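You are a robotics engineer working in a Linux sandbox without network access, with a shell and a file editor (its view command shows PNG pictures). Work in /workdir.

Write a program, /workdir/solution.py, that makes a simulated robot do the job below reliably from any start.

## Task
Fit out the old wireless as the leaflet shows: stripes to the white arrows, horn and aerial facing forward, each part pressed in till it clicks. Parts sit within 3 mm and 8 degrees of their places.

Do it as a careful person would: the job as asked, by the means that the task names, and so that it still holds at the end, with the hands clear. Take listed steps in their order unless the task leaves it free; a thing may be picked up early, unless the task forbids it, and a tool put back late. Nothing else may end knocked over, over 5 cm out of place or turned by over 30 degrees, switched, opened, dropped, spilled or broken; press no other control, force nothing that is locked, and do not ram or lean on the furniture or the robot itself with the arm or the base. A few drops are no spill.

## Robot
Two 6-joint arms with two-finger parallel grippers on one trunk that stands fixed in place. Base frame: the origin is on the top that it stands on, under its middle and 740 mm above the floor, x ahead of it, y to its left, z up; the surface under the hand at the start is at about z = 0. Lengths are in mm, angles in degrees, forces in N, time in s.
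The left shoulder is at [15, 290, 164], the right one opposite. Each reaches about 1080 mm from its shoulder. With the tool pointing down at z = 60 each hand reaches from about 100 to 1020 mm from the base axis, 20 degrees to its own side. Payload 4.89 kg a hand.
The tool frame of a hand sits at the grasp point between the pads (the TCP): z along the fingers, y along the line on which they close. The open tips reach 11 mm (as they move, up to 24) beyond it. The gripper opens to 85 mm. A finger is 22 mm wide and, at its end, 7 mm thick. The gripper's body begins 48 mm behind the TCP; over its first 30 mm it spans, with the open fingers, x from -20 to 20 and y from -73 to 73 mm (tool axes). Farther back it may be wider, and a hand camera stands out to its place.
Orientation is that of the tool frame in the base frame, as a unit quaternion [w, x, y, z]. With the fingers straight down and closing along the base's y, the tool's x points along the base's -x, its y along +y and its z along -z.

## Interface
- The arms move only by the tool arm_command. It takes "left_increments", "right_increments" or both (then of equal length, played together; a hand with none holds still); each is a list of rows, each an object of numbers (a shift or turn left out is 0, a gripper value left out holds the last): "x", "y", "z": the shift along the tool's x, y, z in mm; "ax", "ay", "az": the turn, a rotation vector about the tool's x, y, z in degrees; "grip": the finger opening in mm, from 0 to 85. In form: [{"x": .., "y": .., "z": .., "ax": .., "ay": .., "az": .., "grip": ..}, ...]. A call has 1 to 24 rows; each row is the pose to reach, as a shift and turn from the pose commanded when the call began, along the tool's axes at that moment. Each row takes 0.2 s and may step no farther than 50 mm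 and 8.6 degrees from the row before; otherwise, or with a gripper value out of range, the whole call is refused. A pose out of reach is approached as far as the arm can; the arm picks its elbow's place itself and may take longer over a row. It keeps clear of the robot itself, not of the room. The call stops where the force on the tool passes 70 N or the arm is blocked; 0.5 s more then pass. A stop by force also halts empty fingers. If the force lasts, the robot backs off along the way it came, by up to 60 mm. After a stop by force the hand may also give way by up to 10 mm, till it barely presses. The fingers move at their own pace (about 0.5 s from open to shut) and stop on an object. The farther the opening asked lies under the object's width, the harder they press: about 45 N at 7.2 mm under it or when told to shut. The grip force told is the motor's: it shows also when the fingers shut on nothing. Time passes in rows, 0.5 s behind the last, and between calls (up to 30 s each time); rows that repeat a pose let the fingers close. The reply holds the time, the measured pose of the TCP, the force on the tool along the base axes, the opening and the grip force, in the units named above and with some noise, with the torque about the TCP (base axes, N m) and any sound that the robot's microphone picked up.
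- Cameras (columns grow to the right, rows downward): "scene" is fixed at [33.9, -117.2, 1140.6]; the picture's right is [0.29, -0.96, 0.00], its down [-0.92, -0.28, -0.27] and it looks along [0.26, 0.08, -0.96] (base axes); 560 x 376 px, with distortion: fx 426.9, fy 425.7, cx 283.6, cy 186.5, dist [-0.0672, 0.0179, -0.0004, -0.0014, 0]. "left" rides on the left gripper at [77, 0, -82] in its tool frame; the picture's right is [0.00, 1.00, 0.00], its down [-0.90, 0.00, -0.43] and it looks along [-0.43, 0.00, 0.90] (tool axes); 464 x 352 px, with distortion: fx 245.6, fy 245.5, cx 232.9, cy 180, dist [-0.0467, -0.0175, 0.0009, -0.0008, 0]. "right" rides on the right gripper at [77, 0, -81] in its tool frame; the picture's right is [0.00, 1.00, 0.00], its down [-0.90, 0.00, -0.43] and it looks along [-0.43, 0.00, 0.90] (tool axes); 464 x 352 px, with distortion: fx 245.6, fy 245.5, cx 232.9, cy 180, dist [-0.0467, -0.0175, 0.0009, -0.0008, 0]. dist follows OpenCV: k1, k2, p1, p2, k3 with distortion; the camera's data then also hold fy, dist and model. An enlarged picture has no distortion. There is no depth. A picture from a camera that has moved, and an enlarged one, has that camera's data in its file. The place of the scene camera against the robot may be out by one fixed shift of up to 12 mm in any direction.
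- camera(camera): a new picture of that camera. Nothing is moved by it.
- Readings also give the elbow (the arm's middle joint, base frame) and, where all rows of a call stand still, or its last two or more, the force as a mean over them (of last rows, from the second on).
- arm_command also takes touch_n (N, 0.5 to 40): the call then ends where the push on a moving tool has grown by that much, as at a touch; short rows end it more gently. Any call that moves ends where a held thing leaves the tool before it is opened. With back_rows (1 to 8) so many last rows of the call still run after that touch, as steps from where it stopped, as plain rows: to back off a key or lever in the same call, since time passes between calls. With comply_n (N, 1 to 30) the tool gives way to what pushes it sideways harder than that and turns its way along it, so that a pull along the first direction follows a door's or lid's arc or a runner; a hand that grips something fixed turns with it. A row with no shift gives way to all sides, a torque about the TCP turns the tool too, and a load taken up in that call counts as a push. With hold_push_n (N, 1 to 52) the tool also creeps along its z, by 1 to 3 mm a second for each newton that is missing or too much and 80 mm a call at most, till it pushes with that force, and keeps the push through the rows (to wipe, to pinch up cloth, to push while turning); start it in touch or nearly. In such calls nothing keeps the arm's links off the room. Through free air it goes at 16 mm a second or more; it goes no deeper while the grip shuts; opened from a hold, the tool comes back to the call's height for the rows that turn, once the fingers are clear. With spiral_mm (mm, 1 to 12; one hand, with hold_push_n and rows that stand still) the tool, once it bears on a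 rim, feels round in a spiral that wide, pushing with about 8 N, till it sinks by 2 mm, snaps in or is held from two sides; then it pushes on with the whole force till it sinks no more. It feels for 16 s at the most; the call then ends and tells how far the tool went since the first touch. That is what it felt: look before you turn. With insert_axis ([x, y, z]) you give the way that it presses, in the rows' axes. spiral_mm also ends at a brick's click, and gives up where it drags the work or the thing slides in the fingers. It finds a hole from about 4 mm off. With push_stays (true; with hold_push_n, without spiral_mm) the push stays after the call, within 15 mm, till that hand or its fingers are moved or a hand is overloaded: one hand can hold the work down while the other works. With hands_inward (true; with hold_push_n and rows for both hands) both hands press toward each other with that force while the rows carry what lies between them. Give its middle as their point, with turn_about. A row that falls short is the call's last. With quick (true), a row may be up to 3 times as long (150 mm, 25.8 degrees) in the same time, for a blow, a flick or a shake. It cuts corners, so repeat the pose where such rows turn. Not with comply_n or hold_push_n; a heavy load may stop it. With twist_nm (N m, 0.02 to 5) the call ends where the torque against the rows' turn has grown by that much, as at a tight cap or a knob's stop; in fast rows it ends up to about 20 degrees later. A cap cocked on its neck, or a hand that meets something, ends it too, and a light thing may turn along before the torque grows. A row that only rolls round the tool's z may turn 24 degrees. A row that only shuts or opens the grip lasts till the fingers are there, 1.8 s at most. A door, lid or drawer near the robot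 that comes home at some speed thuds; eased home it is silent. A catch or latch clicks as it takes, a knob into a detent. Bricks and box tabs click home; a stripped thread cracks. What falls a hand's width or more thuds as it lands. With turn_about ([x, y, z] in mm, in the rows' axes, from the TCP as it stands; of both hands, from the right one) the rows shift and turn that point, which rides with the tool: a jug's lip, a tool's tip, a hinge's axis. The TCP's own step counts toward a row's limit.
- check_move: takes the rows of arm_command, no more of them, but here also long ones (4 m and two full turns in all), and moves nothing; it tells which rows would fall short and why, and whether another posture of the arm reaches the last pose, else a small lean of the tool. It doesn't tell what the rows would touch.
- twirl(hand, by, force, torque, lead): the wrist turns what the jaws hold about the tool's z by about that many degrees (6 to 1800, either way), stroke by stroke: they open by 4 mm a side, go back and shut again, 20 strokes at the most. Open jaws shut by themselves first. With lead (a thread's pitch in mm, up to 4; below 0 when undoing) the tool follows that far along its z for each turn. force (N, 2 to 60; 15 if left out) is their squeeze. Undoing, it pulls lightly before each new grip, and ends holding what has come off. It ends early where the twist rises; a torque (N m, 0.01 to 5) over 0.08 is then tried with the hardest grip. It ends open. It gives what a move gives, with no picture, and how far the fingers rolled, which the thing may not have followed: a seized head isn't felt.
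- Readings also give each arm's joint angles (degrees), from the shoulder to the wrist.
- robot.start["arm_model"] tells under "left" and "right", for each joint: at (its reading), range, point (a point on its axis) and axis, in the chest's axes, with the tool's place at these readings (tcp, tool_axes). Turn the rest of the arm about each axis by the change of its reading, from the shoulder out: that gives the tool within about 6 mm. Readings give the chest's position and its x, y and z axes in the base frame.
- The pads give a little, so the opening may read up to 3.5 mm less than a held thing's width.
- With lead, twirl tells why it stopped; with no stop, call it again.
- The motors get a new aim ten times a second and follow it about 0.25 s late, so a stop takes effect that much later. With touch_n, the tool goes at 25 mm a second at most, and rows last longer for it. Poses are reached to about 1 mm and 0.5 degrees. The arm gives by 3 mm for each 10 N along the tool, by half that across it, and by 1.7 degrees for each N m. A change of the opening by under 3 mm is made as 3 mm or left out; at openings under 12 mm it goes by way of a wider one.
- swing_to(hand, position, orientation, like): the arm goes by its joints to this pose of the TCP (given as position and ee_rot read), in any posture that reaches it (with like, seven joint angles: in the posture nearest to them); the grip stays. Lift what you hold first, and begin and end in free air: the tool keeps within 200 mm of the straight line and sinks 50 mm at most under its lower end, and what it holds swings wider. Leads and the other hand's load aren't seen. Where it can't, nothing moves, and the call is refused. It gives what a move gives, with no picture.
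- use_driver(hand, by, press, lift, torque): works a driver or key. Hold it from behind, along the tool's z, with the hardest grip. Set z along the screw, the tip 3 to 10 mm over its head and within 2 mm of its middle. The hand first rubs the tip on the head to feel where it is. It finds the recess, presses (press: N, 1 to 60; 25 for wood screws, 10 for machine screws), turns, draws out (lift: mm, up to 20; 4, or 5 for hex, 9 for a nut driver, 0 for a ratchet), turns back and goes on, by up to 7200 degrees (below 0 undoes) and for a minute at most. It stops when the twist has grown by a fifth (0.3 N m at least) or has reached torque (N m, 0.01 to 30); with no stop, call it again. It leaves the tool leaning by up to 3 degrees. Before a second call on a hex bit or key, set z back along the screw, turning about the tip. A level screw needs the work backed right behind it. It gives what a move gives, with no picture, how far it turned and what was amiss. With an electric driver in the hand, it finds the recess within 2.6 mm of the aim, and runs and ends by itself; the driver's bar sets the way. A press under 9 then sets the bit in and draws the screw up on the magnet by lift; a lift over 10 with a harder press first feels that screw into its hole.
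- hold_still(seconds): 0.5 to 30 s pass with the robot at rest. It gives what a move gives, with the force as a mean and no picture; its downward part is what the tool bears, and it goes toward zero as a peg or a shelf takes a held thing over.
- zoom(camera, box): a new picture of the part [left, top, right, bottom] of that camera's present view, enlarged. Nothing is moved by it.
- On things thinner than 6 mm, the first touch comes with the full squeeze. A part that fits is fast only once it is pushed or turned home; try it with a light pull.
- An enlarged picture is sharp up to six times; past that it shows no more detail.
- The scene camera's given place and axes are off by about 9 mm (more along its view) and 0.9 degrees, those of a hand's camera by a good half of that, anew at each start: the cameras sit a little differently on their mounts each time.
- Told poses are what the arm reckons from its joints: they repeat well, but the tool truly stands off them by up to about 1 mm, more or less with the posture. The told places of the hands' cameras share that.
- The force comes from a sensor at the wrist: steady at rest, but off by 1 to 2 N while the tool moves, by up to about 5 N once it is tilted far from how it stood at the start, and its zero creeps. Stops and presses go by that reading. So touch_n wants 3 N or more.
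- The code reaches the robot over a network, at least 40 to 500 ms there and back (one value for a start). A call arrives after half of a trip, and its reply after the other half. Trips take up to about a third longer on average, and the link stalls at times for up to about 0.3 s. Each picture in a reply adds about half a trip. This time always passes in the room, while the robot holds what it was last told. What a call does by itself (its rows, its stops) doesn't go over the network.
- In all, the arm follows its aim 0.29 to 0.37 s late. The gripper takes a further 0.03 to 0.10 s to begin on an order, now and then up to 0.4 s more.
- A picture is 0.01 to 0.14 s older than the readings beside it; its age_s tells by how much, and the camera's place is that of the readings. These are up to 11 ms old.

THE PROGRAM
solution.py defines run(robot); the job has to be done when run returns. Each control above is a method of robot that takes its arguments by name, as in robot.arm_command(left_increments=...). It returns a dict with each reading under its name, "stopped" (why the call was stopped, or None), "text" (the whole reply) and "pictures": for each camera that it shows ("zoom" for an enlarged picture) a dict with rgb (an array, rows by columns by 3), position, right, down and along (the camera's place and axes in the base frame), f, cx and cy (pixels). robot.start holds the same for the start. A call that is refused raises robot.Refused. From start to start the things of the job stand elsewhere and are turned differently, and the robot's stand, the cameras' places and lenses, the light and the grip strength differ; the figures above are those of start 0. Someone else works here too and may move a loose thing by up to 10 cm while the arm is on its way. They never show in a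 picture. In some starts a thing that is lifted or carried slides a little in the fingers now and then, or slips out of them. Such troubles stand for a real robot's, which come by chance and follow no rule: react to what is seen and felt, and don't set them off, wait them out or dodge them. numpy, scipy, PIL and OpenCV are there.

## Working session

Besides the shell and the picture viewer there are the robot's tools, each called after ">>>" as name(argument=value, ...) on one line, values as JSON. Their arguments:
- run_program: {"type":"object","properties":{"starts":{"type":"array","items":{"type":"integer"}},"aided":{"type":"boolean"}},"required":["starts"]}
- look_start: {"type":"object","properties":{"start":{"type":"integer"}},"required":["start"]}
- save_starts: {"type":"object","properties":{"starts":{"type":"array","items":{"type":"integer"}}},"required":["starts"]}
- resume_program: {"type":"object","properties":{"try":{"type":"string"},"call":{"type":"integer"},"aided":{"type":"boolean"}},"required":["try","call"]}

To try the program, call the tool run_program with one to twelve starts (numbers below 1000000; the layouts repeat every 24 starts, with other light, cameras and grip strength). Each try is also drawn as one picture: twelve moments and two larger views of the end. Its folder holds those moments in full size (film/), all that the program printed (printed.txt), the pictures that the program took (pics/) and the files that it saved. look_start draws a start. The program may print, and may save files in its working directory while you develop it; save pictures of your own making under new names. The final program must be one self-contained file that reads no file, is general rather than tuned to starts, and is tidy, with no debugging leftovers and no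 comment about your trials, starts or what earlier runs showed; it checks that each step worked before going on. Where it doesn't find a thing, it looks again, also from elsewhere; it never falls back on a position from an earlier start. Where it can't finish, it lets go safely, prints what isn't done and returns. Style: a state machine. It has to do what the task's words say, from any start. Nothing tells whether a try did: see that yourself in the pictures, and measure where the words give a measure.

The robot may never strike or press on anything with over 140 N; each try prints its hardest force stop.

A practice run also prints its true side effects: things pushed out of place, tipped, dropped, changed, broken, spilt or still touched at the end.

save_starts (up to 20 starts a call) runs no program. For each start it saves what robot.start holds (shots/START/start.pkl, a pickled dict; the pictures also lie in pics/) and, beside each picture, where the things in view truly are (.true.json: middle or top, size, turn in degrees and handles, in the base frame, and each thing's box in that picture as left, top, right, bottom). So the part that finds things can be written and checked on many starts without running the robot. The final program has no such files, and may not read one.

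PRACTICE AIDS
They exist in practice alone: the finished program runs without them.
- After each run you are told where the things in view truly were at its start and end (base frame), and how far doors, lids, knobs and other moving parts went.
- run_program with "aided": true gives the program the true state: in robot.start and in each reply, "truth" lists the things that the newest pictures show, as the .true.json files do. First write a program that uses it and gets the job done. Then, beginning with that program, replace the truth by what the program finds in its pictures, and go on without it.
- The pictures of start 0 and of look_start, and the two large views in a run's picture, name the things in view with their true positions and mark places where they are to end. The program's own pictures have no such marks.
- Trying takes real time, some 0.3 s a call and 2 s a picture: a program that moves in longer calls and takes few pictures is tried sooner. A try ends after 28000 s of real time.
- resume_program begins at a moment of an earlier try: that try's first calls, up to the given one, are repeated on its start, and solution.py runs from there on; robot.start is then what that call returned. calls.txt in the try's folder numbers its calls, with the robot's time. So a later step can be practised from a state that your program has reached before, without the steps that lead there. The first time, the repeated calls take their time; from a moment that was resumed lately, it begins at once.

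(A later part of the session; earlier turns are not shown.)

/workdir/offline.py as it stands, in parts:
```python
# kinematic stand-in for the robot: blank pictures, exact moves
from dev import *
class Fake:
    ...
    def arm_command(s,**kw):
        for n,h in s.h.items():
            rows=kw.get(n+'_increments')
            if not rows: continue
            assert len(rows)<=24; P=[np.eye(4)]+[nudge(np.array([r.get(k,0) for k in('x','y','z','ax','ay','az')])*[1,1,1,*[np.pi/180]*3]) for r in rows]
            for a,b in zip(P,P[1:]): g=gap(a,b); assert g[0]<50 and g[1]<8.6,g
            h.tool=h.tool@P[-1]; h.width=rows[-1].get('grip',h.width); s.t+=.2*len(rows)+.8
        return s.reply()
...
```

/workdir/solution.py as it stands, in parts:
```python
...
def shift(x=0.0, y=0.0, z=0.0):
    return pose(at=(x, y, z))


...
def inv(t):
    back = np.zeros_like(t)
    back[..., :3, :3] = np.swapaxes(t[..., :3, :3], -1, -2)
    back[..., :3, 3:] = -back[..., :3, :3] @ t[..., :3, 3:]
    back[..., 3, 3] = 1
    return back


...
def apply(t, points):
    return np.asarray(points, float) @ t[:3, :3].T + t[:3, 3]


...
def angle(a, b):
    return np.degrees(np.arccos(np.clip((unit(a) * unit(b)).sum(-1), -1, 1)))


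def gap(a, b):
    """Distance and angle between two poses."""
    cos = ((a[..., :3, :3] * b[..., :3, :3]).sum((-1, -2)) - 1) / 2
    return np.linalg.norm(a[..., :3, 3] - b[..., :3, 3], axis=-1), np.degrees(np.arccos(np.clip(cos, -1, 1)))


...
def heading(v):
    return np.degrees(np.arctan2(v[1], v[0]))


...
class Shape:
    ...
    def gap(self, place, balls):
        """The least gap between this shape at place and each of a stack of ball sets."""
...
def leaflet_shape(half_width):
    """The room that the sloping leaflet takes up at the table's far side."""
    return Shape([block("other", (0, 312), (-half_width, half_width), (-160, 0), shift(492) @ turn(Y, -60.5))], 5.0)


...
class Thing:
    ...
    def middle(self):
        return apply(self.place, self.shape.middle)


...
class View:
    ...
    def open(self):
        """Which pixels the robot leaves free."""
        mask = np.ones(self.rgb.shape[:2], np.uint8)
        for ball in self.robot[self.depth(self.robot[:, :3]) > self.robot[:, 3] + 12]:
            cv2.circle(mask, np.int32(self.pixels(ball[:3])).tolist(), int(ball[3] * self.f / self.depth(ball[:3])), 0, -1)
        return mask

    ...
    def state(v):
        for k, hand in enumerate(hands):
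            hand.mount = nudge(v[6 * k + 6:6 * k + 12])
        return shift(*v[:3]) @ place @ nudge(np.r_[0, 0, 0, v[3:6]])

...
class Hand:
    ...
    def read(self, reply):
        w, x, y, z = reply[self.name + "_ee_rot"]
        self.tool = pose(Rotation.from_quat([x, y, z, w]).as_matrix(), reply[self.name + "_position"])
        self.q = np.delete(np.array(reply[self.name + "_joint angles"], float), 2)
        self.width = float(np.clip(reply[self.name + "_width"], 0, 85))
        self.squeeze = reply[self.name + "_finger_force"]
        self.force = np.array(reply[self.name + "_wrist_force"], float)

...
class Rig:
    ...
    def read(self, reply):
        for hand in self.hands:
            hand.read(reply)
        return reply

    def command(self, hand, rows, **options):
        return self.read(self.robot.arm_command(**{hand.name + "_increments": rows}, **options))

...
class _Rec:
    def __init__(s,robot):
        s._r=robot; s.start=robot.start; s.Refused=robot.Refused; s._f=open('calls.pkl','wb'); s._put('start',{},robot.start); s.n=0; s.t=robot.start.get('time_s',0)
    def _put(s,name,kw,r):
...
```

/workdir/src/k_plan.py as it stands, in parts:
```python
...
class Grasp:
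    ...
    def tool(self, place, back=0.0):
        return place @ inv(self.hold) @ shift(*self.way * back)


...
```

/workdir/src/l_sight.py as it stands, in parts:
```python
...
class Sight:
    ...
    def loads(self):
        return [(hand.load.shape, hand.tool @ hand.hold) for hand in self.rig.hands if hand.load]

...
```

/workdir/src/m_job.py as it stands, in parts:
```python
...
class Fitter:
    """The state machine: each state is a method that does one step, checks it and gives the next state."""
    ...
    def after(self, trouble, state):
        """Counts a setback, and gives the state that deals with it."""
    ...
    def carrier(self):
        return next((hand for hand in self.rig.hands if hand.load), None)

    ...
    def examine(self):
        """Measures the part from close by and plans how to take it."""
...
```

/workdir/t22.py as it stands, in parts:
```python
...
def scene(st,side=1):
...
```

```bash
                for part in sorted(missing, key=lambda part: part.name == "radio valve"):
                    self.sight.find(part, views)
        self.unseen.place = None
        return self.choose

    def choose(self):
        """Takes up a part of the leaflet's first open step."""
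        open_parts = [part for part in self.parts if part.seat is None]
        if not open_parts:
            self.part = None
            return self.finish
        step = [part for part in open_parts if part.step == open_parts[0].step]
        self.part = min(step, key=lambda part: part.setbacks + (part.place is None))
        return self.seek if self.part.place is None else self.examine

    def seek(self):
        """Looks for the part where it was last, and then all over the table."""
        part, sight = self.part, self.sight
        if any(sight.find_near(part, point) for point in part.traces[::-1][:2]):
            return self.examine
        if sight.find(part, sight.sweep(CELLS + FAR_CELLS), top=130.0):
            return self.examine
        part.setbacks += 2
        raise Setback("it is not to be seen")

    def examine(self):
        """Measures the part from close by and plans how to take it."""
        part = self.part
        place, quality = self.sight.study(part, part.place)
        if quality < SURE - 0.08:
            part.lose()
            return self.seek
        if part.kind == "valve":
            place = self.sight.seek_stripe(part, place, self.sight.close_views, self.rig.hands)
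        part.place = place
        self.grasp = plan_pick(self.world, self.rig.hands, part, place, self.seats(), self.shunned)
        return self.pick if self.grasp and (self.grasp.cost < AWKWARD or part.setbacks > 1) else self.push

    def push(self):
        """Pushes a part that is hemmed in out into the open."""
        plan = plan_push(self.world, self.rig.hands, self.part)
        if not plan:
            if self.grasp:
                return self.pick
            raise Setback("the fingers have no room round it")
        hand, begin, end = plan
        self.rig.grip(hand, 0)
        self.rig.travel(hand, shift(z=STANDOFF) @ begin, [begin, end])
        self.last_look(hand)
        stop = self.rig.glide(hand, begin, 5, touch_n=6) or self.rig.glide(hand, end, 4, touch_n=8)
        if not stop or gap(hand.tool, begin)[0] > 10:
            self.part.place = shift(*(hand.tool[:3, 3] - begin[:3, 3]) * (0.8, 0.8, 0)) @ self.part.place
        self.rig.glide(hand, blend(hand.tool, begin, 0.1), 4, touch_n=10)
        self.rig.glide(hand, shift(z=STANDOFF) @ hand.tool, 8, touch_n=15)
        raise Setback("it had to be pushed clear first")

    def last_look(self, hand):
        """Makes sure, with the camera of the hand that is about to touch it, that the part still lies there."""
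        part, others = self.part, self.world.standing([self.part])
        views = [self.sight.own_view(hand, part, part.place), *self.sight.close_views]
        place, _ = match(part, part.place, views, others, (4, 2.5, 1.5), wobbles=[0.1] + [0.9 if v.hand is hand else 1.6 for v in views[1:]])
        if match(part, place, views[:1], others, (2,))[1] < LIKELY or gap(place @ shift(*part.shape.middle), part.place @ shift(*part.shape.middle))[0] > 5:
            raise Setback("it is no longer where it was")
        part.place = place

    def close_on(self, grasp, place):
        """Brings the open hand round the part at this place and shuts it; gives how the part then sits in it."""
        hand, site = grasp.hand, grasp.site
        goal = grasp.tool(place)
        self.rig.glide(hand, grasp.tool(place, 42), 6, touch_n=8)
        self.rig.glide(hand, goal, 5, touch_n=7)
        if gap(hand.tool, goal)[0] < 2.8:
            self.rig.grip(hand, site.width - 14)
            if self.rig.holds(hand, site):
                hold = inv(hand.tool) @ place
                return shift(y=-apply(hold, site.at)[1]) @ hold
            self.rig.grip(hand, grasp.opening)
        self.shunned.append(goal)
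        self.rig.glide(hand, hand.tool @ shift(*grasp.way * STANDOFF), 6, touch_n=20)
        raise Setback("the fingers did not get hold of it")

    def pick(self):
        part, grasp, hand = self.part, self.grasp, self.grasp.hand
        goal = grasp.tool(part.place)
        self.rig.grip(hand, grasp.opening)
        self.rig.travel(hand, grasp.tool(part.place, STANDOFF), [goal, shift(z=STANDOFF) @ goal])
        self.last_look(hand)
        hand.hold = self.close_on(grasp, part.place)
        hand.load, hand.site = part, grasp.site
        part.lose()
        stop = self.rig.glide(hand, shift(z=STANDOFF) @ hand.tool, 6, touch_n=30)
        self.rig.check_load(hand)
        if stop:
            raise Setback("it does not come free")
        return self.inspect

    def inspect(self):
        """Sees how the part sits in the hand, and decides which hand sets it in."""
        hand, part, sight = self.carrier, self.part, self.sight
        views, stripe = [sight.own_view(hand, part, hand.tool @ hand.hold)], sight.stripe
        if sight.track(hand, views) < SURE - 0.08 or (part.kind == "valve" and max(stripe, sight.stripe) < CLEAR_STRIPE) or self.rounds:
            self.lift_clear(hand)
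            views = [sight.own_view(hand, part, hand.tool @ hand.hold)]
            views.append(sight.side_view(hand, views))
            sight.track(hand, views)
            if part.kind == "valve" and sight.stripe < CLEAR_STRIPE:
                hand.hold = inv(hand.tool) @ sight.seek_stripe(part, hand.tool @ hand.hold, views, [hand.other])
        return self.decide

    def lift_clear(self, hand):
        """Holds the load out over the middle of the table, a valve with its stripe where the other camera can see it."""
        tools = MEETINGS[(MEETINGS[:, 2, 3] < 310) & (MEETINGS[:, 2, 2] < -0.3)]
        q, ok = hand.arm.joints(tools)
        costs = np.abs(q - hand.q) @ JOINT_MM / 600 + (tools @ hand.hold)[:, :3, 1] @ unit(Z - hand.other.arm.side * Y) + 9 * ~ok
        best = np.argsort(costs)[:60]
        for k in best[self.world.clearance(hand, q[best], hand.other.arm.column()) > TRAVEL_GAP][:1]:
            self.rig.travel(hand, tools[k])

    def decide(self):
        hand = self.carrier
        self.grasp, self.meeting = plan_carry(self.world, self.part, Grasp(hand, hand.site, hand.hold), self.seats())
        if not self.grasp:
            return self.lay_down
        return self.carry if self.grasp.hand is hand else self.hand_over

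    def hand_over(self):
        part, giver, grasp, taker = self.part, self.carrier, self.grasp, self.grasp.hand
        planned = giver.hold
        self.rig.grip(taker, grasp.opening)
        self.rig.travel(giver, self.meeting @ inv(planned), [self.meeting @ inv(planned) @ shift(z=-STANDOFF)])
        self.rig.travel(taker, grasp.tool(giver.tool @ planned, STANDOFF + 15))
        self.sight.track(giver, [self.sight.own_view(hand, part, giver.tool @ planned) for hand in (giver, taker)])
        if gap(giver.hold @ inv(grasp.hold), planned @ inv(grasp.hold))[0] > 1.5 and self.rounds < 3:
            retaken = Grasp(taker, grasp.site, grasp.hold, seat=grasp.seat)
            if not crossings(part, Grasp(giver, giver.site, giver.hold), [retaken]):
                self.rounds += 1
                return self.decide
        hold = self.close_on(grasp, giver.tool @ giver.hold)
        taker.load, taker.site, taker.hold, giver.load = part, grasp.site, hold, None
        self.rig.grip(giver, giver.site.width + 9)
        self.rig.glide(giver, giver.tool @ shift(z=-STANDOFF - 15), 7, touch_n=15)
        self.rig.check_load(taker)
        self.rounds = 0
        return self.carry

    def hover(self, hand):
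        return shift(z=self.part.plunge + HOVER) @ self.seat() @ inv(hand.hold)

    def carry(self):
        hand = self.carrier
        self.rig.travel(hand, self.hover(hand), [self.seat() @ inv(hand.hold)])
        return self.align

    def align(self):
        """Measures the part against the set's marks as it hangs over its socket, and sets it square above it."""
        hand, part, sight = self.carrier, self.part, self.sight
        found = sight.follow_set(self.rig.look(hand))
        views = [sight.own_view(hand, part, hand.tool @ hand.hold)]
        quality = sight.track(hand, views)
        if part.shape.reach > 48 or part.setbacks or quality < SURE or not found:
            views.append(sight.side_view(hand, views))
            quality = sight.track(hand, views)
        if quality < SURE - 0.08 or (part.kind == "valve" and sight.stripe < CLEAR_STRIPE):
            views.append(sight.side_view(hand, views))
            quality = sight.track(hand, views)
        self.rig.check_load(hand)
        if quality < LIKELY or (part.kind == "valve" and sight.stripe < CLEAR_STRIPE):
            raise Setback("it cannot be made out in the hand")
        if np.less(gap(hand.tool, self.hover(hand)), (5, 5)).all():
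            return self.press
        self.rounds += 1
        if self.rounds > 4:
            raise Setback("it does not stay put in the hand")
        return self.decide

    def height(self, hand):
        """How far the load is above its seat."""
        return (hand.tool @ hand.hold)[2, 3] - self.seat()[2, 3]

    def bear_down(self, hand, newtons, rows, **options):
        """Presses the load down along its socket; gives whether it clicked."""
        reply = self.rig.command(hand, rows, hold_push_n=newtons, insert_axis=(-hand.tool[2, :3]).tolist(), **options)
        return "snap" in reply["text"]

    def press(self):
        hand, part = self.carrier, self.part
        home = self.seat() @ inv(hand.hold)
        self.rig.make_way(hand, hand.arm.joints(np.array([home, home @ shift(*self.grasp.way * STANDOFF)]))[0])
        self.rig.glide(hand, shift(z=part.plunge + 5) @ home, 4, touch_n=8)
        self.rig.clicks = 0
        self.rig.glide(hand, shift(z=-1) @ home, 3, touch_n=5)
        if self.height(hand) > 6.5:
            self.bear_down(hand, 25.0, [{}] * 3, spiral_mm=4.0)
        if not self.rig.clicks and self.height(hand) < 6.5:
            self.bear_down(hand, PRESS_N, [{}] * 8)
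        self.rig.check_load(hand)
        if not self.rig.clicks:
            raise Setback("it did not click home")
        return self.release

    def release(self):
        hand, part = self.carrier, self.part
        part.place = self.seat()
        part.seat, hand.load = inv(self.set.place) @ part.place, None
        self.rig.grip(hand, hand.site.width + RELEASE)
        self.rig.glide(hand, hand.tool @ shift(*self.grasp.way * STANDOFF), 6, touch_n=20)
        self.rounds = 0
        return self.check

    def check(self):
        return self.choose

    def recover(self):
        """Draws a held part clear to try again; else takes the hands up and starts afresh."""
        self.rig.wait()
        hand = self.carrier
        if hand and not (hand.squeeze > 8 and hand.width > 3):
            self.part.traces.append(apply(hand.tool @ hand.hold, self.part.shape.middle))
            hand.load = hand = None
        for each in self.rig.hands:
            if self.world.clearance(each, each.q, each.other.arm.column())[0] < 8:
                self.rig.glide(each, shift(z=35) @ each.tool, 6, touch_n=30)
        self.rounds = 1 if hand else 0
        return self.inspect if hand else self.choose

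    def lay_down(self):
        raise Setback("there is no way to set it in")

    def give_up(self):
        return self.finish

    def finish(self):
        for hand in self.rig.hands:
            self.rig.send_to_rest(hand, hand.other.balls()[None])
        return self.report

    def report(self):
        missing = [part.name for part in self.parts if part.seat is None]
        print("Not fitted: " + ", ".join(missing) if missing else "The wireless is fitted out.")


def run(robot):
    Fitter(robot).run()
E
python - <<'E'
def sub(f,a,b):
    s=open(f).read(); assert a in s,(f,a); open(f,'w').write(s.replace(a,b,1))
sub('/workdir/src/c_parts.py',"self.balls, self.seat, self.last_seen, self.setbacks = shape.balls(), None, None, 0",'''self.step = name if kind == "valve" else kind
        self.balls, self.seat, self.traces, self.setbacks = shape.balls(), None, [], 0

    def lose(self):
        """Forgets the part's place, but for a trace at which to begin looking."""
        self.traces.append(self.middle)
        self.place = None''')
sub('/workdir/src/h_world.py',"""    def __init__(self):
        self.things = []""","""    def __init__(self, things):
        self.things = things""")
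sub('/workdir/src/l_sight.py',"\n\n\ndef from_side","\nFAR_CELLS = [np.array([x, y, 25.0]) for x, y in ((560, 330), (540, 60), (330, 0), (200, 0))]\n\n\ndef from_side")
sub('/workdir/src/i_rig.py',"""        self.robot, self.world = robot, world
""","""        self.robot, self.world, self.clicks = robot, world, 0
""")
sub('/workdir/src/i_rig.py',"""            hand.read(reply)
""","""            hand.read(reply)
        self.clicks += sum("snap" in line for line in reply.get("text", "").splitlines() if line.startswith("heard"))
""")
sub('/workdir/src/m_job.py','''        """Presses the load down along its socket; gives whether it clicked."""
        reply = self.rig.command(hand, rows, hold_push_n=newtons, insert_axis=(-hand.tool[2, :3]).tolist(), **options)
        return "snap" in reply["text"]
''','''        """Presses the load down along its socket."""
        self.rig.command(hand, rows, hold_push_n=newtons, insert_axis=(-hand.tool[2, :3]).tolist(), **options)
''')
E
sed -i 's/World()/World([])/' t19.py t22.py offline.py; grep -v "^ *$" runs/006_start1/printed.txt | grep -i -E "force:|heard|stop|spiral|felt|position|push" | grep -v right_ | cut -c1-220 | sed -n 1,40p
```

```text
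STOP left stopped in row 7 (left hand): the force on the tool changed by as much as was asked; the commanded pose now lies on the row's line, as far along as the tool got
chest position: [0.2, 0.2, 163.9]
stopped in row 7 (left hand): the force on the tool changed by as much as was asked; the commanded pose now lies on the row's line, as far along as the tool got
STOP left stopped in row 5 (left hand): it sank and bears again, or is held from two sides; the commanded pose is now the measured one
chest position: [0.2, 0.2, 163.9]
STOP right stopped in row 6 (right hand): the force on the tool changed by as much as was asked; the commanded pose now lies on the row's line, as far along as the tool got
chest position: [0.2, 0.2, 163.9]
stopped in row 6 (right hand): the force on the tool changed by as much as was asked; the commanded pose now lies on the row's line, as far along as the tool got
STOP right stopped in row 5 (right hand): it sank and bears again, or is held from two sides; the commanded pose is now the measured one
chest position: [0.2, 0.2, 163.9]
STOP right stopped in row 3 (right hand): the force on the tool passed its limit at 124 N (the readings are from after the stop); the commanded pose is now the measured one
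chest position: [0.2, 0.2, 163.9]
stops so far: 1, the hardest at 124 N
stopped in row 3 (right hand): the force on the tool passed its limit at 124 N (the readings are from after the stop); the commanded pose is now the measured one
chest position: [0.2, 0.2, 163.9]
stops so far: 1, the hardest at 124 N
chest position: [0.2, 0.2, 163.9]
stops so far: 1, the hardest at 124 N
STOP right stopped in row 8 (right hand): the force on the tool passed its limit at 70 N (the readings are from after the stop); the commanded pose is now the measured one
STOP right stopped in row 4 (right hand): the force on the tool changed by as much as was asked; the commanded pose now lies on the row's line, as far along as the tool got
chest position: [0.2, 0.2, 163.9]
stops so far: 2, the hardest at 124 N
stopped in row 4 (right hand): the force on the tool changed by as much as was asked; the commanded pose now lies on the row's line, as far along as the tool got
STOP right stopped in row 5 (right hand): it sank and bears again, or is held from two sides; the commanded pose is now the measured one
chest position: [0.2, 0.2, 163.9]
stops so far: 2, the hardest at 124 N
```

```bash
cd /workdir
grep -v "^ *$" runs/006_start1/printed.txt | grep -v -E "chest|joint|elbow|ee_rot|torque|right_" | cut -c1-200 | sed -n 1,42p; grep -n -B8 -A22 "limit at 70" runs/006_start1/printed.txt | grep -v -E "chest|joint|elbow|ee_rot|torque|left_" | cut -c1-200
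```

```text
STOP left stopped in row 7 (left hand): the force on the tool changed by as much as was asked; the commanded pose now lies on the row's line, as far along as the tool got
short left [10.9  0.3] rn about the tool's z of: [110.0, -230.0]
stopped in row 7 (left hand): the force on the tool changed by as much as was asked; the commanded pose now lies on the row's line, as far along as the tool got
left [ 0.3  0.7 -7.9]
STOP left stopped in row 5 (left hand): it sank and bears again, or is held from two sides; the commanded pose is now the measured one
left [ 0.1 -2.2 -1.7]
left [-0.9  1.5  0.4]
left [-0.9  1.5  0.4]
short left [21.3  1.4] ght_width: 85.2
STOP right stopped in row 6 (right hand): the force on the tool changed by as much as was asked; the commanded pose now lies on the row's line, as far along as the tool got
short right [14.5  0.2] rn about the tool's z of: [50.0, -290.0]
stopped in row 6 (right hand): the force on the tool changed by as much as was asked; the commanded pose now lies on the row's line, as far along as the tool got
left [  0.2  -0.4 -11.5]
STOP right stopped in row 5 (right hand): it sank and bears again, or is held from two sides; the commanded pose is now the measured one
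left [-0.7 -1.9 -2.2]
left [-0.3 -0.9 -0.3]
left [-0.3 -1.  -0.2]
short right [17.6  0.8] t_width: 30.4
STOP right stopped in row 3 (right hand): the force on the tool passed its limit at 124 N (the readings are from after the stop); the commanded pose is now the measured one
short right [41.7  0.4] 0]
stops so far: 1, the hardest at 124 N
stopped in row 3 (right hand): the force on the tool passed its limit at 124 N (the readings are from after the stop); the commanded pose is now the measured one
short right [9.9 3. ] angles: [4.1, -3.2, 0.0, 137.0, 134.3, 93.0, 102.3]
stops so far: 1, the hardest at 124 N
stops so far: 1, the hardest at 124 N
left [ 0.2 -0.4  3.3]
left [ 1.7 -1.1  5.1]
STOP right stopped in row 8 (right hand): the force on the tool passed its limit at 70 N (the readings are from after the stop); the commanded pose is now the measured one
left [2.  0.2 5.3]
left [2.  0.9 5. ]
STOP right stopped in row 4 (right hand): the force on the tool changed by as much as was asked; the commanded pose now lies on the row's line, as far along as the tool got
short right [22.7  0.4] 0]
stops so far: 2, the hardest at 124 N
stopped in row 4 (right hand): the force on the tool changed by as much as was asked; the commanded pose now lies on the row's line, as far along as the tool got
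left [ -0.8   0.2 -19.7]
STOP right stopped in row 5 (right hand): it sank and bears again, or is held from two sides; the commanded pose is now the measured one
left [-1.9 -1.4  0.6]
left [-1.6 -1.4  3.3]
left [-1.6 -1.5  3.4]
short right [18.5  0.2] 
stops so far: 2, the hardest at 124 N
66-stops so far: 1, the hardest at 124 N
68-left [ 0.2 -0.4  3.3]
70-left [ 1.7 -1.1  5.1]
71:STOP right stopped in row 8 (right hand): the force on the tool passed its limit at 70 N (the readings are from after the stop); the commanded pose is now the measured one
73-left [2.  0.2 5.3]
75-left [2.  0.9 5. ]
78-STOP right stopped in row 4 (right hand): the force on the tool changed by as much as was asked; the commanded pose now lies on the row's line, as far along as the tool got
79-short right [22.7  0.4] 0]
82-stops so far: 2, the hardest at 124 N
83-stopped in row 4 (right hand): the force on the tool changed by as much as was asked; the commanded pose now lies on the row's line, as far along as the tool got
85-left [ -0.8   0.2 -19.7]
86-STOP right stopped in row 5 (right hand): it sank and bears again, or is held from two sides; the commanded pose is now the measured one
88-left [-1.9 -1.4  0.6]
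90-left [-1.6 -1.4  3.3]
92-left [-1.6 -1.5  3.4]
93-short right [18.5  0.2] 
```

```bash
cd /workdir; cp rec.py rec_old.py; cat > rec.py <<'E'
import pickle as _pk, time as _tm, traceback as _tb, base64 as _b64
np.set_printoptions(suppress=True,precision=1,linewidth=200)
class _Rec:
    def __init__(s,robot):
        s._r=robot; s.start=robot.start; s.Refused=robot.Refused; s._f=open('calls.pkl','wb'); s.n=globals().get('RESUME_N',0); s._put('start',{},robot.start); s.t=robot.start.get('time_s',0); s.truth=[]
    def _put(s,name,kw,r):
        r=dict(r); r['pictures']={k:dict(v,rgb=cv2.imencode('.png',v['rgb'])[1].tobytes()) for k,v in r.get('pictures',{}).items()}
        _pk.dump((name,kw,r),s._f); s._f.flush()
    def __getattr__(s,name):
        def call(**kw):
            r=getattr(s._r,name)(**kw); s.n+=1; s.t=r.get('time_s',s.t); s._put(name,kw,r); s.truth=r.get('truth') or s.truth
            st=r.get('stopped')
            if st: print(f'     [{s.n}] stop:',st.split(':',1)[-1].split(';')[0][:110].replace('the force on the tool changed by as much as was asked','touch'),[r[h+'_wrist_force'] for h in('left','right') if h+'_increments' in kw])
            for l in r['text'].split('\n'):
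                if l.startswith('heard') or 'first touch' in l: print(f'     [{s.n}]',l[:200])
            return r
        return call
_ev=open('events.pkl','wb')
def _event(name,part,views,before,after,q):
    _pk.dump(dict(name=name,n=REC.n,part=part.name,before=before,after=after,q=q,others=[(t.name,t.place) for t in FIT.world.things if t.place is not None and t is not part and t.opaque],
        views=[dict(n=v.n,place=v.place,f=v.f,centre=v.centre,robot=v.robot,hand=v.hand.name,gains=v.hand.gains) for v in views]),_ev); _ev.flush()
def _wrap(cls,name):
    def deco(f):
        old=getattr(cls,name); setattr(cls,name,lambda s,*a,**k: f(old,s,*a,**k))
    return deco
def _d(a,b,part):
    m=shift(*part.shape.middle); d=inv(a@m)@b@m; return f"d{d[:3,3]} r{Rotation.from_matrix(d[:3,:3]).as_rotvec(degrees=True)}"
def _true(part,place):
    c=apply(place,part.shape.middle); T=[t for t in REC.truth if part.kind in t['name'] and 'board' not in t['name'] and 'centre' in t]
    if not T: return ''
    t=min(T,key=lambda t:np.linalg.norm(c-t['centre'])); return f"err{c-t['centre']} tilt {angle(place[:3,2],Z):.0f}/{t['tilt']} yaw {heading(place[:3,0]):.0f}/{t['yaw']:.0f}"
@_wrap(Rig,'look')
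def _(old,s,*a,**k): v=old(s,*a,**k); v.n=REC.n; return v
@_wrap(Sight,'study')
def _(old,s,part,place,*a,**k):
    r=old(s,part,place,*a,**k); _event('study',part,s.close_views,place,*r); print(f'   [{REC.n}] study {part.name} q{r[1]:.2f} at',apply(r[0],part.shape.middle).round(),_true(part,r[0])); return r
@_wrap(Sight,'seek_stripe')
def _(old,s,part,place,views,*a,**k):
    r=old(s,part,place,views,*a,**k); _event('stripe',part,views,place,r,s.stripe); print(f'   [{REC.n}] stripe {s.stripe:.2f} views {len(views)} elev {90-angle(-r[:3,1],Z):.0f}'); return r
@_wrap(Sight,'find')
def _(old,s,part,*a,**k):
    r=old(s,part,*a,**k); print(f'   [{REC.n}] find {part.name}',part.middle.round() if r else None); return r
@_wrap(Sight,'track')
def _(old,s,hand,views,*a,**k):
    b=hand.tool@hand.hold; q=old(s,hand,views,*a,**k); p=hand.tool@hand.hold; _event('track',hand.load,views,b,p,q)
    print(f'   [{REC.n}] track {len(views)}v q{q:.2f}',f's{s.stripe:.2f}' if hand.load.kind=='valve' else '',_d(b,p,hand.load),_true(hand.load,p)); return q
@_wrap(Sight,'follow_set')
def _(old,s,view):
    b=s.set.place; r=old(s,view); d=inv(b)@s.set.place; print(f'   [{REC.n}] set',r,d[:3,3],round(heading(d[:3,0]),2)); return r
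@_wrap(Fitter,'last_look')
def _(old,s,hand):
    b=s.part.place; old(s,hand); print(f'   [{REC.n}] last look',_d(b,s.part.place,s.part),_true(s.part,s.part.place))
@_wrap(Fitter,'height')
def _(old,s,hand): r=old(s,hand); print(f'   [{REC.n}] height {r:.1f} off',(inv(s.seat())@hand.tool@hand.hold)[:2,3],'w',hand.width); return r
def _state(F):
    return dict(n=REC.n,things=[(t.place,getattr(t,'seat',None),getattr(t,'traces',None)) for t in F.world.things],hands=[(h.mount,h.gains,h.load and F.parts.index(h.load),h.load and h.load.sites.index(h.site),h.hold) for h in F.rig.hands],
        part=F.part and F.parts.index(F.part),stripe=F.sight.stripe)
def run(robot):
    global REC,FIT
    REC=_Rec(robot); t0=_tm.process_time(); F=FIT=Fitter(REC); state=F.find_set; states={}
    if 'RESUME' in globals():
        S=_pk.loads(_b64.b64decode(RESUME)); F.leaflet.shape=leaflet_shape(245); state=getattr(F,S['state']); F.sight.stripe=S['stripe']
        for t,(p,seat,tr) in zip(F.world.things,S['things']): t.place,t.seat,t.traces=p,seat,tr
        for h,(m,g,l,si,ho) in zip(F.rig.hands,S['hands']):
            h.mount,h.gains,h.hold=m,g,ho
            if l is not None: h.load=F.parts[l]; h.site=h.load.sites[si]
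        F.part=None if S['part'] is None else F.parts[S['part']]
        if 'RESUME_HOOK' in globals(): state=RESUME_HOOK(F) or state
    try:
        while state:
            nm=state.__name__; g=F.grasp; extra=''
            if nm in('choose','decide','survey','recover','inspect'): states[REC.n]=dict(_state(F),state=nm); _pk.dump(states,open('states.pkl','wb'))
            if nm in('pick','carry','hand_over'):
                T=g.tool(F.part.place if nm=='pick' else g.seat); extra=f"{g.hand.name} site {F.part.sites.index(g.site)} depth {apply(g.hold,g.site.at)[2]:.0f} cost {g.cost:.1f} lean {angle(-T[:3,2],Z):.0f} open {g.opening:.0f} w {g.hand.other.width if nm=='hand_over' else g.hand.width}"
            if nm not in('choose','decide','check','inspect','align','release'): print(f"[{REC.n} {REC.t:.0f}s] {nm.upper()} {F.part.name if F.part and nm in('examine','seek') else ''}{extra}")
            if nm=='choose' and sum(p.seat is not None for p in F.parts)>=globals().get('STOP_AFTER',99): break
            try: state=state()
            except (Setback,REC.Refused) as e:
                print('!! ',end=''); state=F.after(e,state)
    except Exception: print(_tb.format_exc()[-1500:])
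    print('cpu',round(_tm.process_time()-t0,1),'sim',REC.t,'calls',REC.n,'setbacks',sum(p.setbacks for p in F.parts))
E
cat > build.py <<'E'
# build.py [files] [resume=runs/X:N] [NAME=value]
import glob,sys,pickle,base64
src=''.join(open(f).read() for f in sorted(glob.glob('src/*.py')))
for extra in sys.argv[1:]:
    if extra.startswith('resume='):
        d,n=extra[7:].split(':'); S=pickle.load(open(d+'/states.pkl','rb'))[int(n)]; print('resume at',n,S['state'])
        src+=f'\nRESUME_N={n}\nRESUME={base64.b64encode(pickle.dumps(S))!r}\n'
    elif '=' in extra: src+='\n'+extra+'\n'
    else: src+='\n\n'+open(extra).read()
open('solution.py','w').write(src); compile(src,'solution.py','exec'); print(len(src.split('\n')),'lines')
E
sed -i 's/^        self.rig.clicks = 0\n//' src/m_job.py
cat > t27.py <<'E'
# offline smoke test of the state machine with perception replaced by labels
from offline import *
import t22
def smoke(st):
    robot=Fake(st); F=Fitter(robot); D,W,H,P=t22.scene(st,-1); out=[]
    for a,b in zip(F.boards+F.parts,W.things[2:]): a.place=b.place
    F.set.place=D['set']; F.leaflet.shape,F.leaflet.place=W.things[1].shape,W.things[1].place; F.unseen.place=None
    g=F.examine.__func__.__globals__
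    g['match']=lambda part,place,*a,**k:(place,.8); g['find_stripe']=lambda sh,place,*a,**k:(place,.9,np.ones(180)); g['settle_set']=lambda v,p,*a,**k:(p,[np.zeros((9,3))])
    def grip(hand,w):
        site=hand.site if hand.load else F.grasp.site if F.grasp else None
        shut=site is not None and w<site.width-5 and state.__name__ in('pick','hand_over') and gap(hand.tool,F.grasp.tool(F.part.place if F.part.place is not None else F.carrier.tool@F.carrier.hold))[0]<3
        robot.r[hand.name+'_finger_force']=50 if shut else 0
        return F.rig.command(hand,[{'grip':float(site.width if shut else np.clip(w,0,85))}])
    F.rig.grip=grip
    def bear(*a,**k): F.rig.clicks+=1
    F.bear_down=bear; state=F.choose; t=time.time()
    while state:
        if state.__name__=='examine': out.append(f"\n{F.part.name}@{robot.t:.0f}/{time.time()-t:.0f}")
        elif state.__name__ in('hand_over','push','lay_down'): out.append(state.__name__)
        try: state=state()
        except Setback as e: out.append(f'!{state.__name__}:{e}'); state=F.after(e,state)
    return f'== {st} sim {robot.t:.0f} calls {robot.n} cpu {time.time()-t:.0f} '+' '.join(o if '!' in ' '.join(out[i:i+4]) else '' for i,o in enumerate(out))
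if __name__=='__main__':
    from multiprocessing import Pool
    for r in Pool(2).imap(smoke,list(map(int,sys.argv[1:]))): print(r,flush=True)
E
export OMP_NUM_THREADS=1 OPENBLAS_NUM_THREADS=1; timeout 560 python t27.py 0 10 2>&1 | tail -40 | cut -c1-250
```

```text
radio valve: it had to be pushed clear first
radio valve: it had to be pushed clear first
The wireless is fitted out.
== 0 sim 677 calls 241 cpu 84                 
== 10 sim 678 calls 246 cpu 51 
radio valve@0/0 push !push:it had to be pushed clear first    hand_over 
radio valve@181/16 push !push:it had to be pushed clear first           
```

```bash
cd /workdir; python build.py rec.py
```

```text
2128 lines
```

>>> run_program(starts=[0,1,2], aided=true)

```text
start 0: the program ran to its end; ended at 1637 s after 740 calls; force stops 0; side effects: none; picture: runs/012_start0/film.png
truly, at the start (base frame, mm): wireless set middle [353.0, 71.0, 47.0], turned 81.0 degrees; radio valve middle [478.0, 288.0, 22.0], turned 59.0 degrees; radio valve middle [388.0, 437.0, 27.0], turned -26.0 degrees; radio valve middle [232.0, 433.0, 27.0], turned 101.0 degrees; output valve middle [302.0, 401.0, 27.0], turned -39.0 degrees; plug-in coil middle [395.0, -142.0, 20.0], turned 22.0 degrees; plug-in coil middle [330.0, -325.0, 55.0], turned -90.0 degrees; plug-in coil middle [330.0, -175.0, 58.0], turned -90.0 degrees; small knob middle [290.0, -236.0, 23.0], turned -3.0 degrees; large tuning knob middle [181.0, -324.0, 20.0], turned 120.0 degrees; small knob middle [218.0, -160.0, 23.0], turned -106.0 degrees; loudspeaker horn middle [345.0, 306.0, 34.0], turned -89.0 degrees; frame aerial middle [430.0, -250.0, 110.0], turned -70.0 degrees; blue t-shirt middle [602.0, 96.0, 32.0], its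 own corners (two of the hem, then the upper outer ends) [[681.0, 100.0, 1.0], [609.0, 92.0, 1.0], [553.0, 194.0, 1.0], [657.0, 19.0, 1.0]], the middle of its top edge [518.0, 118.0, 5.0], 20% lying open; leaflet middle [596.0, -266.0, 133.0], turned -88.0 degrees; coil board middle [330.0, -250.0, 18.0], turned -90.0 degrees
truly, at the end (base frame, mm): wireless set middle [353.0, 72.0, 47.0], turned 81.0 degrees; radio valve middle [292.0, 55.0, 109.0], turned 81.0 degrees; radio valve middle [300.0, 106.0, 109.0], turned 81.0 degrees; radio valve middle [283.0, 4.0, 109.0], turned 81.0 degrees; output valve middle [308.0, 158.0, 109.0], turned 81.0 degrees; plug-in coil middle [374.0, -153.0, 20.0], turned 17.0 degrees; plug-in coil middle [353.0, 72.0, 101.0], turned -100.0 degrees; plug-in coil middle [367.0, 160.0, 105.0], turned 81.0 degrees; small knob middle [290.0, -236.0, 23.0], turned -3.0 degrees; large tuning knob middle [181.0, -324.0, 20.0], turned 120.0 degrees; small knob middle [218.0, -160.0, 23.0], turned -106.0 degrees; loudspeaker horn middle [345.0, 306.0, 34.0], turned -89.0 degrees; frame aerial middle [430.0, -250.0, 110.0], turned -70.0 degrees
89/91 yaw 16/17
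     [675] stop:  touch [[-0.3, -1.7, 0.0]]
!! red coil: the fingers did not get hold of it
[676 1490s] RECOVER 
[677 1491s] EXAMINE red coil
   [682] study red coil q0.70 at [ 374. -155.   20.] err[-0.2 -1.6 -0.1] tilt 91/91 yaw 17/17
[682 1505s] PICK left site 1 depth 20 cost 9.5 lean 1 open 54 w 53.6
   [685] last look d[ 0.1 -0.4  0. ] r[-0.5 -0.1 -0.1] err[-0.1 -1.6 -0.5] tilt 90/91 yaw 17/17
     [687] stop:  touch [[-0.1, -0.3, 0.3]]
!! red coil: the fingers did not get hold of it
[688 1519s] RECOVER 
[689 1520s] EXAMINE red coil
   [693] study red coil q0.79 at [ 374. -154.   20.] err[-0.3 -1.4  0.2] tilt 90/91 yaw 16/17
[693 1530s] PICK left site 1 depth 20 cost 11.4 lean 1 open 54 w 53.6
   [696] last look d[ 0.2 -0.8  0. ] r[-0.1 -0.   0.3] err[-0.1 -1.4 -0.7] tilt 90/91 yaw 16/17
     [698] stop:  touch [[0.2, -0.3, 0.4]]
!! red coil: the fingers did not get hold of it
[699 1544s] RECOVER 
[700 1545s] EXAMINE red coil
   [704] study red coil q0.78 at [ 374. -154.   20.] err[-0.2 -1.4 -0.3] tilt 90/91 yaw 16/17
[704 1555s] PICK left site 1 depth 20 cost 12.9 lean 1 open 54 w 53.6
   [707] last look d[-0.  -1.   0.4] r[-0.2 -0.1  0.2] err[-0.2 -1.8 -1.3] tilt 89/91 yaw 16/17
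     [709] stop:  touch [[-0.6, -0.1, 1.1]]
!! red coil: the fingers did not get hold of it
[710 1568s] RECOVER 
[711 1570s] EXAMINE red coil
   [715] study red coil q0.68 at [ 375. -155.   15.] err[ 0.6 -1.9 -5.4] tilt 91/91 yaw 16/17
[715 1579s] PUSH 
!! red coil: the fingers have no room round it
[715 1579s] RECOVER 
[716 1583s] EXAMINE red coil
   [720] study red coil q0.80 at [ 374. -154.   20.] err[-0.1 -1.5 -0.2] tilt 89/91 yaw 17/17
[720 1592s] PICK left site 1 depth 20 cost 8.8 lean 1 open 61 w 53.6
   [723] last look d[-0.  -0.6  0.2] r[-0.  -0.2 -0.1] err[-0.1 -1.7 -0.8] tilt 89/91 yaw 17/17
     [725] stop:  touch [[-0.2, -0.9, -0.2]]
!! red coil: the fingers did not get hold of it
[726 1606s] RECOVER 
[727 1607s] EXAMINE red coil
   [731] study red coil q0.79 at [ 374. -154.   20.] err[-0.2 -1.3 -0.1] tilt 90/91 yaw 16/17
[731 1616s] PICK left site 1 depth 20 cost 15.4 lean 1 open 54 w 61.6
   [734] last look d[ 0.1 -0.5  0.2] r[-0.2 -0.1  0.2] err[-0.  -1.5 -0.6] tilt 90/91 yaw 16/17
     [736] stop:  touch [[-0.4, -0.7, 0.1]]
!! red coil: the fingers did not get hold of it
[737 1630s] GIVE_UP 
[737 1630s] FINISH 
[740 1637s] REPORT 
Not fitted: red coil, large knob, small knob, small knob, horn, aerial
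cpu 168.4 sim 1637.2 calls 740 setbacks 19

start 1: the program ran to its end; ended at 1444 s after 625 calls; force stops 0; side effects: none; picture: runs/012_start1/film.png
truly, at the start (base frame, mm): wireless set middle [329.0, -40.0, 47.0], turned -92.0 degrees; radio valve middle [430.0, 240.0, 63.0], turned -65.0 degrees; output valve middle [244.0, 326.0, 27.0], turned 158.0 degrees; plug-in coil middle [251.0, -370.0, 20.0], turned -25.0 degrees; plug-in coil middle [317.0, -431.0, 55.0], turned -93.0 degrees; plug-in coil middle [323.0, -281.0, 58.0], turned -93.0 degrees; small knob middle [234.0, -277.0, 23.0], turned -123.0 degrees; large tuning knob middle [181.0, -354.0, 23.0], turned 96.0 degrees; small knob middle [409.0, -274.0, 23.0], turned 162.0 degrees; loudspeaker horn middle [180.0, 234.0, 50.0], turned -153.0 degrees; frame aerial middle [420.0, -361.0, 110.0], turned -73.0 degrees; blue t-shirt middle [602.0, -5.0, 32.0], its own corners (two of the hem, then the upper outer ends) [[681.0, 0.0, 1.0], [609.0, -9.0, 1.0], [553.0, 94.0, 1.0], [657.0, -81.0, 1.0]], the middle of its top edge [518.0, 18.0, 5.0], 20% lying open; leaflet middle [596.0, -367.0, 133.0], turned -91.0 degrees; coil board middle [320.0, -356.0, 18.0], turned -93.0 degrees
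truly, at the end (base frame, mm): wireless set middle [329.0, -40.0, 47.0], turned -93.0 degrees; radio valve middle [389.0, -17.0, 109.0], turned -93.0 degrees; radio valve middle [391.0, 35.0, 109.0], turned -93.0 degrees; radio valve middle [386.0, -69.0, 109.0], turned -92.0 degrees; output valve middle [384.0, -121.0, 109.0], turned -93.0 degrees; plug-in coil middle [333.0, 50.0, 97.0], turned -92.0 degrees; plug-in coil middle [329.0, -40.0, 101.0], turned -91.0 degrees; plug-in coil middle [325.0, -130.0, 105.0], turned -91.0 degrees; small knob middle [234.0, -277.0, 23.0], turned -123.0 degrees; large tuning knob middle [271.0, -38.0, 83.0], turned -93.0 degrees; small knob middle [409.0, -274.0, 23.0], turned 162.0 degrees; loudspeaker horn middle [180.0, 234.0, 50.0], turned -153.0 degrees; frame aerial middle [420.0, -361.0, 110.0], turned -73.0 degrees
2.1]]
[566 1291s] EXAMINE small knob
   [571] study small knob q0.61 at [ 409. -274.   23.] err[ 0.1 -0.2  0. ] tilt 1/0 yaw 163/162
[571 1304s] PUSH 
!! small knob: the fingers have no room round it
[571 1304s] RECOVER 
[573 1308s] EXAMINE small knob
   [577] study small knob q0.60 at [ 409. -274.   23.] err[-0.2 -0.3 -0.1] tilt 1/0 yaw 163/162
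[577 1319s] PUSH 
!! small knob: the fingers have no room round it
[577 1319s] RECOVER 
[578 1321s] EXAMINE small knob
   [582] study small knob q0.60 at [ 409. -274.   23.] err[-0.1 -0.3 -0.1] tilt 1/0 yaw 163/162
[582 1332s] PUSH 
!! small knob: the fingers have no room round it
[582 1332s] RECOVER 
[583 1334s] EXAMINE small knob
   [587] study small knob q0.63 at [ 409. -274.   23.] err[-0.1 -0.1 -0.1] tilt 1/0 yaw 163/162
[587 1346s] PUSH 
!! small knob: the fingers have no room round it
[587 1346s] RECOVER 
[588 1348s] EXAMINE small knob
   [592] study small knob q0.60 at [ 409. -274.   23.] err[-0.1 -0.3 -0.2] tilt 1/0 yaw 163/162
[592 1359s] PUSH 
!! small knob: the fingers have no room round it
[592 1359s] RECOVER 
[593 1361s] EXAMINE small knob
   [597] study small knob q0.62 at [ 409. -274.   23.] err[-0.1 -0.2 -0.3] tilt 1/0 yaw 163/162
[597 1372s] PUSH 
!! small knob: the fingers have no room round it
[597 1372s] RECOVER 
[598 1374s] EXAMINE small knob
   [602] study small knob q0.59 at [ 409. -274.   23.] err[-0.1 -0.2 -0. ] tilt 1/0 yaw 163/162
[602 1384s] PUSH 
!! small knob: the fingers have no room round it
[602 1384s] RECOVER 
[603 1386s] EXAMINE small knob
   [607] study small knob q0.61 at [ 409. -274.   23.] err[-0.  -0.3 -0.2] tilt 1/0 yaw 163/162
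[607 1398s] PUSH 
!! small knob: the fingers have no room round it
[607 1398s] RECOVER 
[608 1400s] EXAMINE small knob
   [612] study small knob q0.57 at [ 409. -274.   23.] err[-0.1 -0.1 -0.3] tilt 1/0 yaw 163/162
[612 1410s] PUSH 
!! small knob: the fingers have no room round it
[612 1410s] RECOVER 
[613 1412s] EXAMINE small knob
   [617] study small knob q0.60 at [ 409. -274.   22.] err[-0.2 -0.5 -0.6] tilt 1/0 yaw 163/162
[617 1423s] PUSH 
!! small knob: the fingers have no room round it
[617 1423s] RECOVER 
[618 1425s] EXAMINE small knob
   [622] study small knob q0.60 at [ 409. -274.   23.] err[0.1 0.  0. ] tilt 1/0 yaw 163/162
[622 1435s] PUSH 
!! small knob: the fingers have no room round it
[622 1435s] GIVE_UP 
[622 1435s] FINISH 
[625 1444s] REPORT 
Not fitted: small knob, small knob, horn, aerial
cpu 171.6 sim 1444.3 calls 625 setbacks 26

start 2: the program ran to its end; ended at 883 s after 403 calls; force stops 0; side effects: bt napkin was pushed out of place; tsf coil yellow is still touched; picture: runs/012_start2/film.png
truly, at the start (base frame, mm): wireless set middle [318.0, 63.0, 47.0], turned -89.0 degrees; radio valve middle [296.0, 455.0, 27.0], turned -163.0 degrees; radio valve middle [402.0, 451.0, 27.0], turned -29.0 degrees; radio valve middle [506.0, 322.0, 21.0], turned -46.0 degrees; output valve middle [503.0, 445.0, 16.0], turned 1.0 degrees; plug-in coil middle [330.0, -250.0, 51.0], turned -90.0 degrees; plug-in coil middle [330.0, -325.0, 55.0], turned -90.0 degrees; plug-in coil middle [330.0, -175.0, 58.0], turned -90.0 degrees; small knob middle [389.0, -147.0, 23.0], turned -155.0 degrees; large tuning knob middle [180.0, -279.0, 19.0], turned 158.0 degrees; small knob middle [201.0, -185.0, 23.0], turned 34.0 degrees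; loudspeaker horn middle [275.0, 370.0, 51.0], turned -160.0 degrees; frame aerial middle [430.0, -250.0, 110.0], turned -70.0 degrees; blue t-shirt middle [602.0, 96.0, 32.0], its own corners (two of the hem, then the upper outer ends) [[681.0, 100.0, 1.0], [609.0, 92.0, 1.0], [553.0, 194.0, 1.0], [657.0, 19.0, 1.0]], the middle of its top edge [518.0, 118.0, 5.0], 20% lying open; leaflet middle [590.0, -266.0, 133.0], turned -89.0 degrees; coil board middle [330.0, -250.0, 18.0], turned -90.0 degrees
truly, at the end (base frame, mm): wireless set middle [318.0, 63.0, 47.0], turned -89.0 degrees; radio valve middle [377.0, 38.0, 109.0], turned -88.0 degrees; radio valve middle [374.0, 142.0, 109.0], turned -88.0 degrees; radio valve middle [375.0, 90.0, 109.0], turned -89.0 degrees; output valve middle [378.0, -13.0, 109.0], turned -88.0 degrees; plug-in coil middle [316.0, 153.0, 97.0], turned 92.0 degrees; plug-in coil middle [169.0, 179.0, 450.0], turned 6.0 degrees; plug-in coil middle [330.0, -175.0, 58.0], turned -90.0 degrees; small knob middle [389.0, -147.0, 23.0], turned -155.0 degrees; large tuning knob middle [179.0, -279.0, 19.0], turned 158.0 degrees; small knob middle [201.0, -185.0, 23.0], turned 34.0 degrees; loudspeaker horn middle [275.0, 370.0, 51.0], turned -160.0 degrees; frame aerial middle [430.0, -250.0, 110.0], turned -70.0 degrees
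9/7
[360 846s] LAY_DOWN 
!! yellow coil: there is no way to set it in
[360 846s] RECOVER 
   [362] track 1v q0.63  d[-0.1 -1.1  0.2] r[-1.9  0.9 -0.1] err[5.6 1.4 8.6] tilt 72/30 yaw 38/7
   [365] track 2v q0.44  d[-0.   1.2 -0. ] r[2.1 0.1 0.3] err[5.7 2.5 8.2] tilt 71/30 yaw 38/7
[365 849s] LAY_DOWN 
!! yellow coil: there is no way to set it in
[365 849s] RECOVER 
   [367] track 1v q0.63  d[-0.1 -0.1  0.2] r[-0.2 -0.1 -0.4] err[5.5 2.5 8.3] tilt 71/30 yaw 37/7
   [370] track 2v q0.47  d[ 0.2  0.3 -0.2] r[ 0.2 -0.7  0.3] err[5.8 2.7 8.3] tilt 72/30 yaw 39/7
[370 852s] LAY_DOWN 
!! yellow coil: there is no way to set it in
[370 852s] RECOVER 
   [372] track 1v q0.63  d[-0.1 -0.1  0.1] r[-0.1  0.4 -0.3] err[5.7 2.7 8.3] tilt 72/30 yaw 38/7
   [375] track 2v q0.45  d[0.2 0.  0. ] r[ 0.2 -1.   0.5] err[5.7 2.7 8.4] tilt 73/30 yaw 40/7
[375 855s] LAY_DOWN 
!! yellow coil: there is no way to set it in
[375 855s] RECOVER 
   [377] track 1v q0.61  d[ 0.  -0.1 -0.1] r[ 0.   0.3 -0.3] err[5.8 2.7 8.3] tilt 72/30 yaw 39/7
   [380] track 2v q0.44  d[ 0.4  0.1 -0.1] r[-0.1 -1.6  0.3] err[6.  2.9 8.6] tilt 74/30 yaw 43/7
[380 859s] LAY_DOWN 
!! yellow coil: there is no way to set it in
[380 859s] RECOVER 
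   [382] track 1v q0.64  d[-0.2  0.   0.3] r[ 0.2  0.9 -0.4] err[5.7 2.8 8.6] tilt 73/30 yaw 40/7
   [385] track 2v q0.43  d[ 1.  -0.1 -0.3] r[-0.1 -4.7  0.6] err[6.3 3.  9.4] tilt 77/30 yaw 51/7
[385 862s] LAY_DOWN 
!! yellow coil: there is no way to set it in
[385 862s] RECOVER 
   [387] track 1v q0.60  d[-0. -0.  0.] r[-0.1 -0.3 -0.3] err[6.3 2.9 9.5] tilt 78/30 yaw 51/7
   [390] track 2v q0.43  d[-0.5  0.2 -0.2] r[0.1 2.1 0.1] err[6.4 3.  9. ] tilt 76/30 yaw 47/7
[390 865s] LAY_DOWN 
!! yellow coil: there is no way to set it in
[390 865s] RECOVER 
   [392] track 1v q0.63  d[-0.2 -0.   0.2] r[ 0.1  0.4 -0.4] err[6.2 2.9 8.9] tilt 75/30 yaw 45/7
   [395] track 2v q0.42  d[ 0.1  0.  -0.2] r[-0.1 -0.4  0.3] err[6.4 3.  9. ] tilt 76/30 yaw 46/7
[395 869s] LAY_DOWN 
!! yellow coil: there is no way to set it in
[395 869s] RECOVER 
   [397] track 1v q0.63  d[-0.  -0.   0.3] r[ 0.1  0.5 -0.3] err[6.1 2.9 8.9] tilt 75/30 yaw 45/7
   [400] track 2v q0.43  d[-0.   0.  -0.2] r[ 0.1 -0.1  0.5] err[6.3 2.9 8.8] tilt 75/30 yaw 46/7
[400 872s] LAY_DOWN 
!! yellow coil: there is no way to set it in
[400 872s] GIVE_UP 
[400 872s] FINISH 
[403 882s] REPORT 
Not fitted: yellow coil, green coil, large knob, small knob, small knob, horn, aerial
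cpu 123.2 sim 882.5 calls 403 setbacks 10
```

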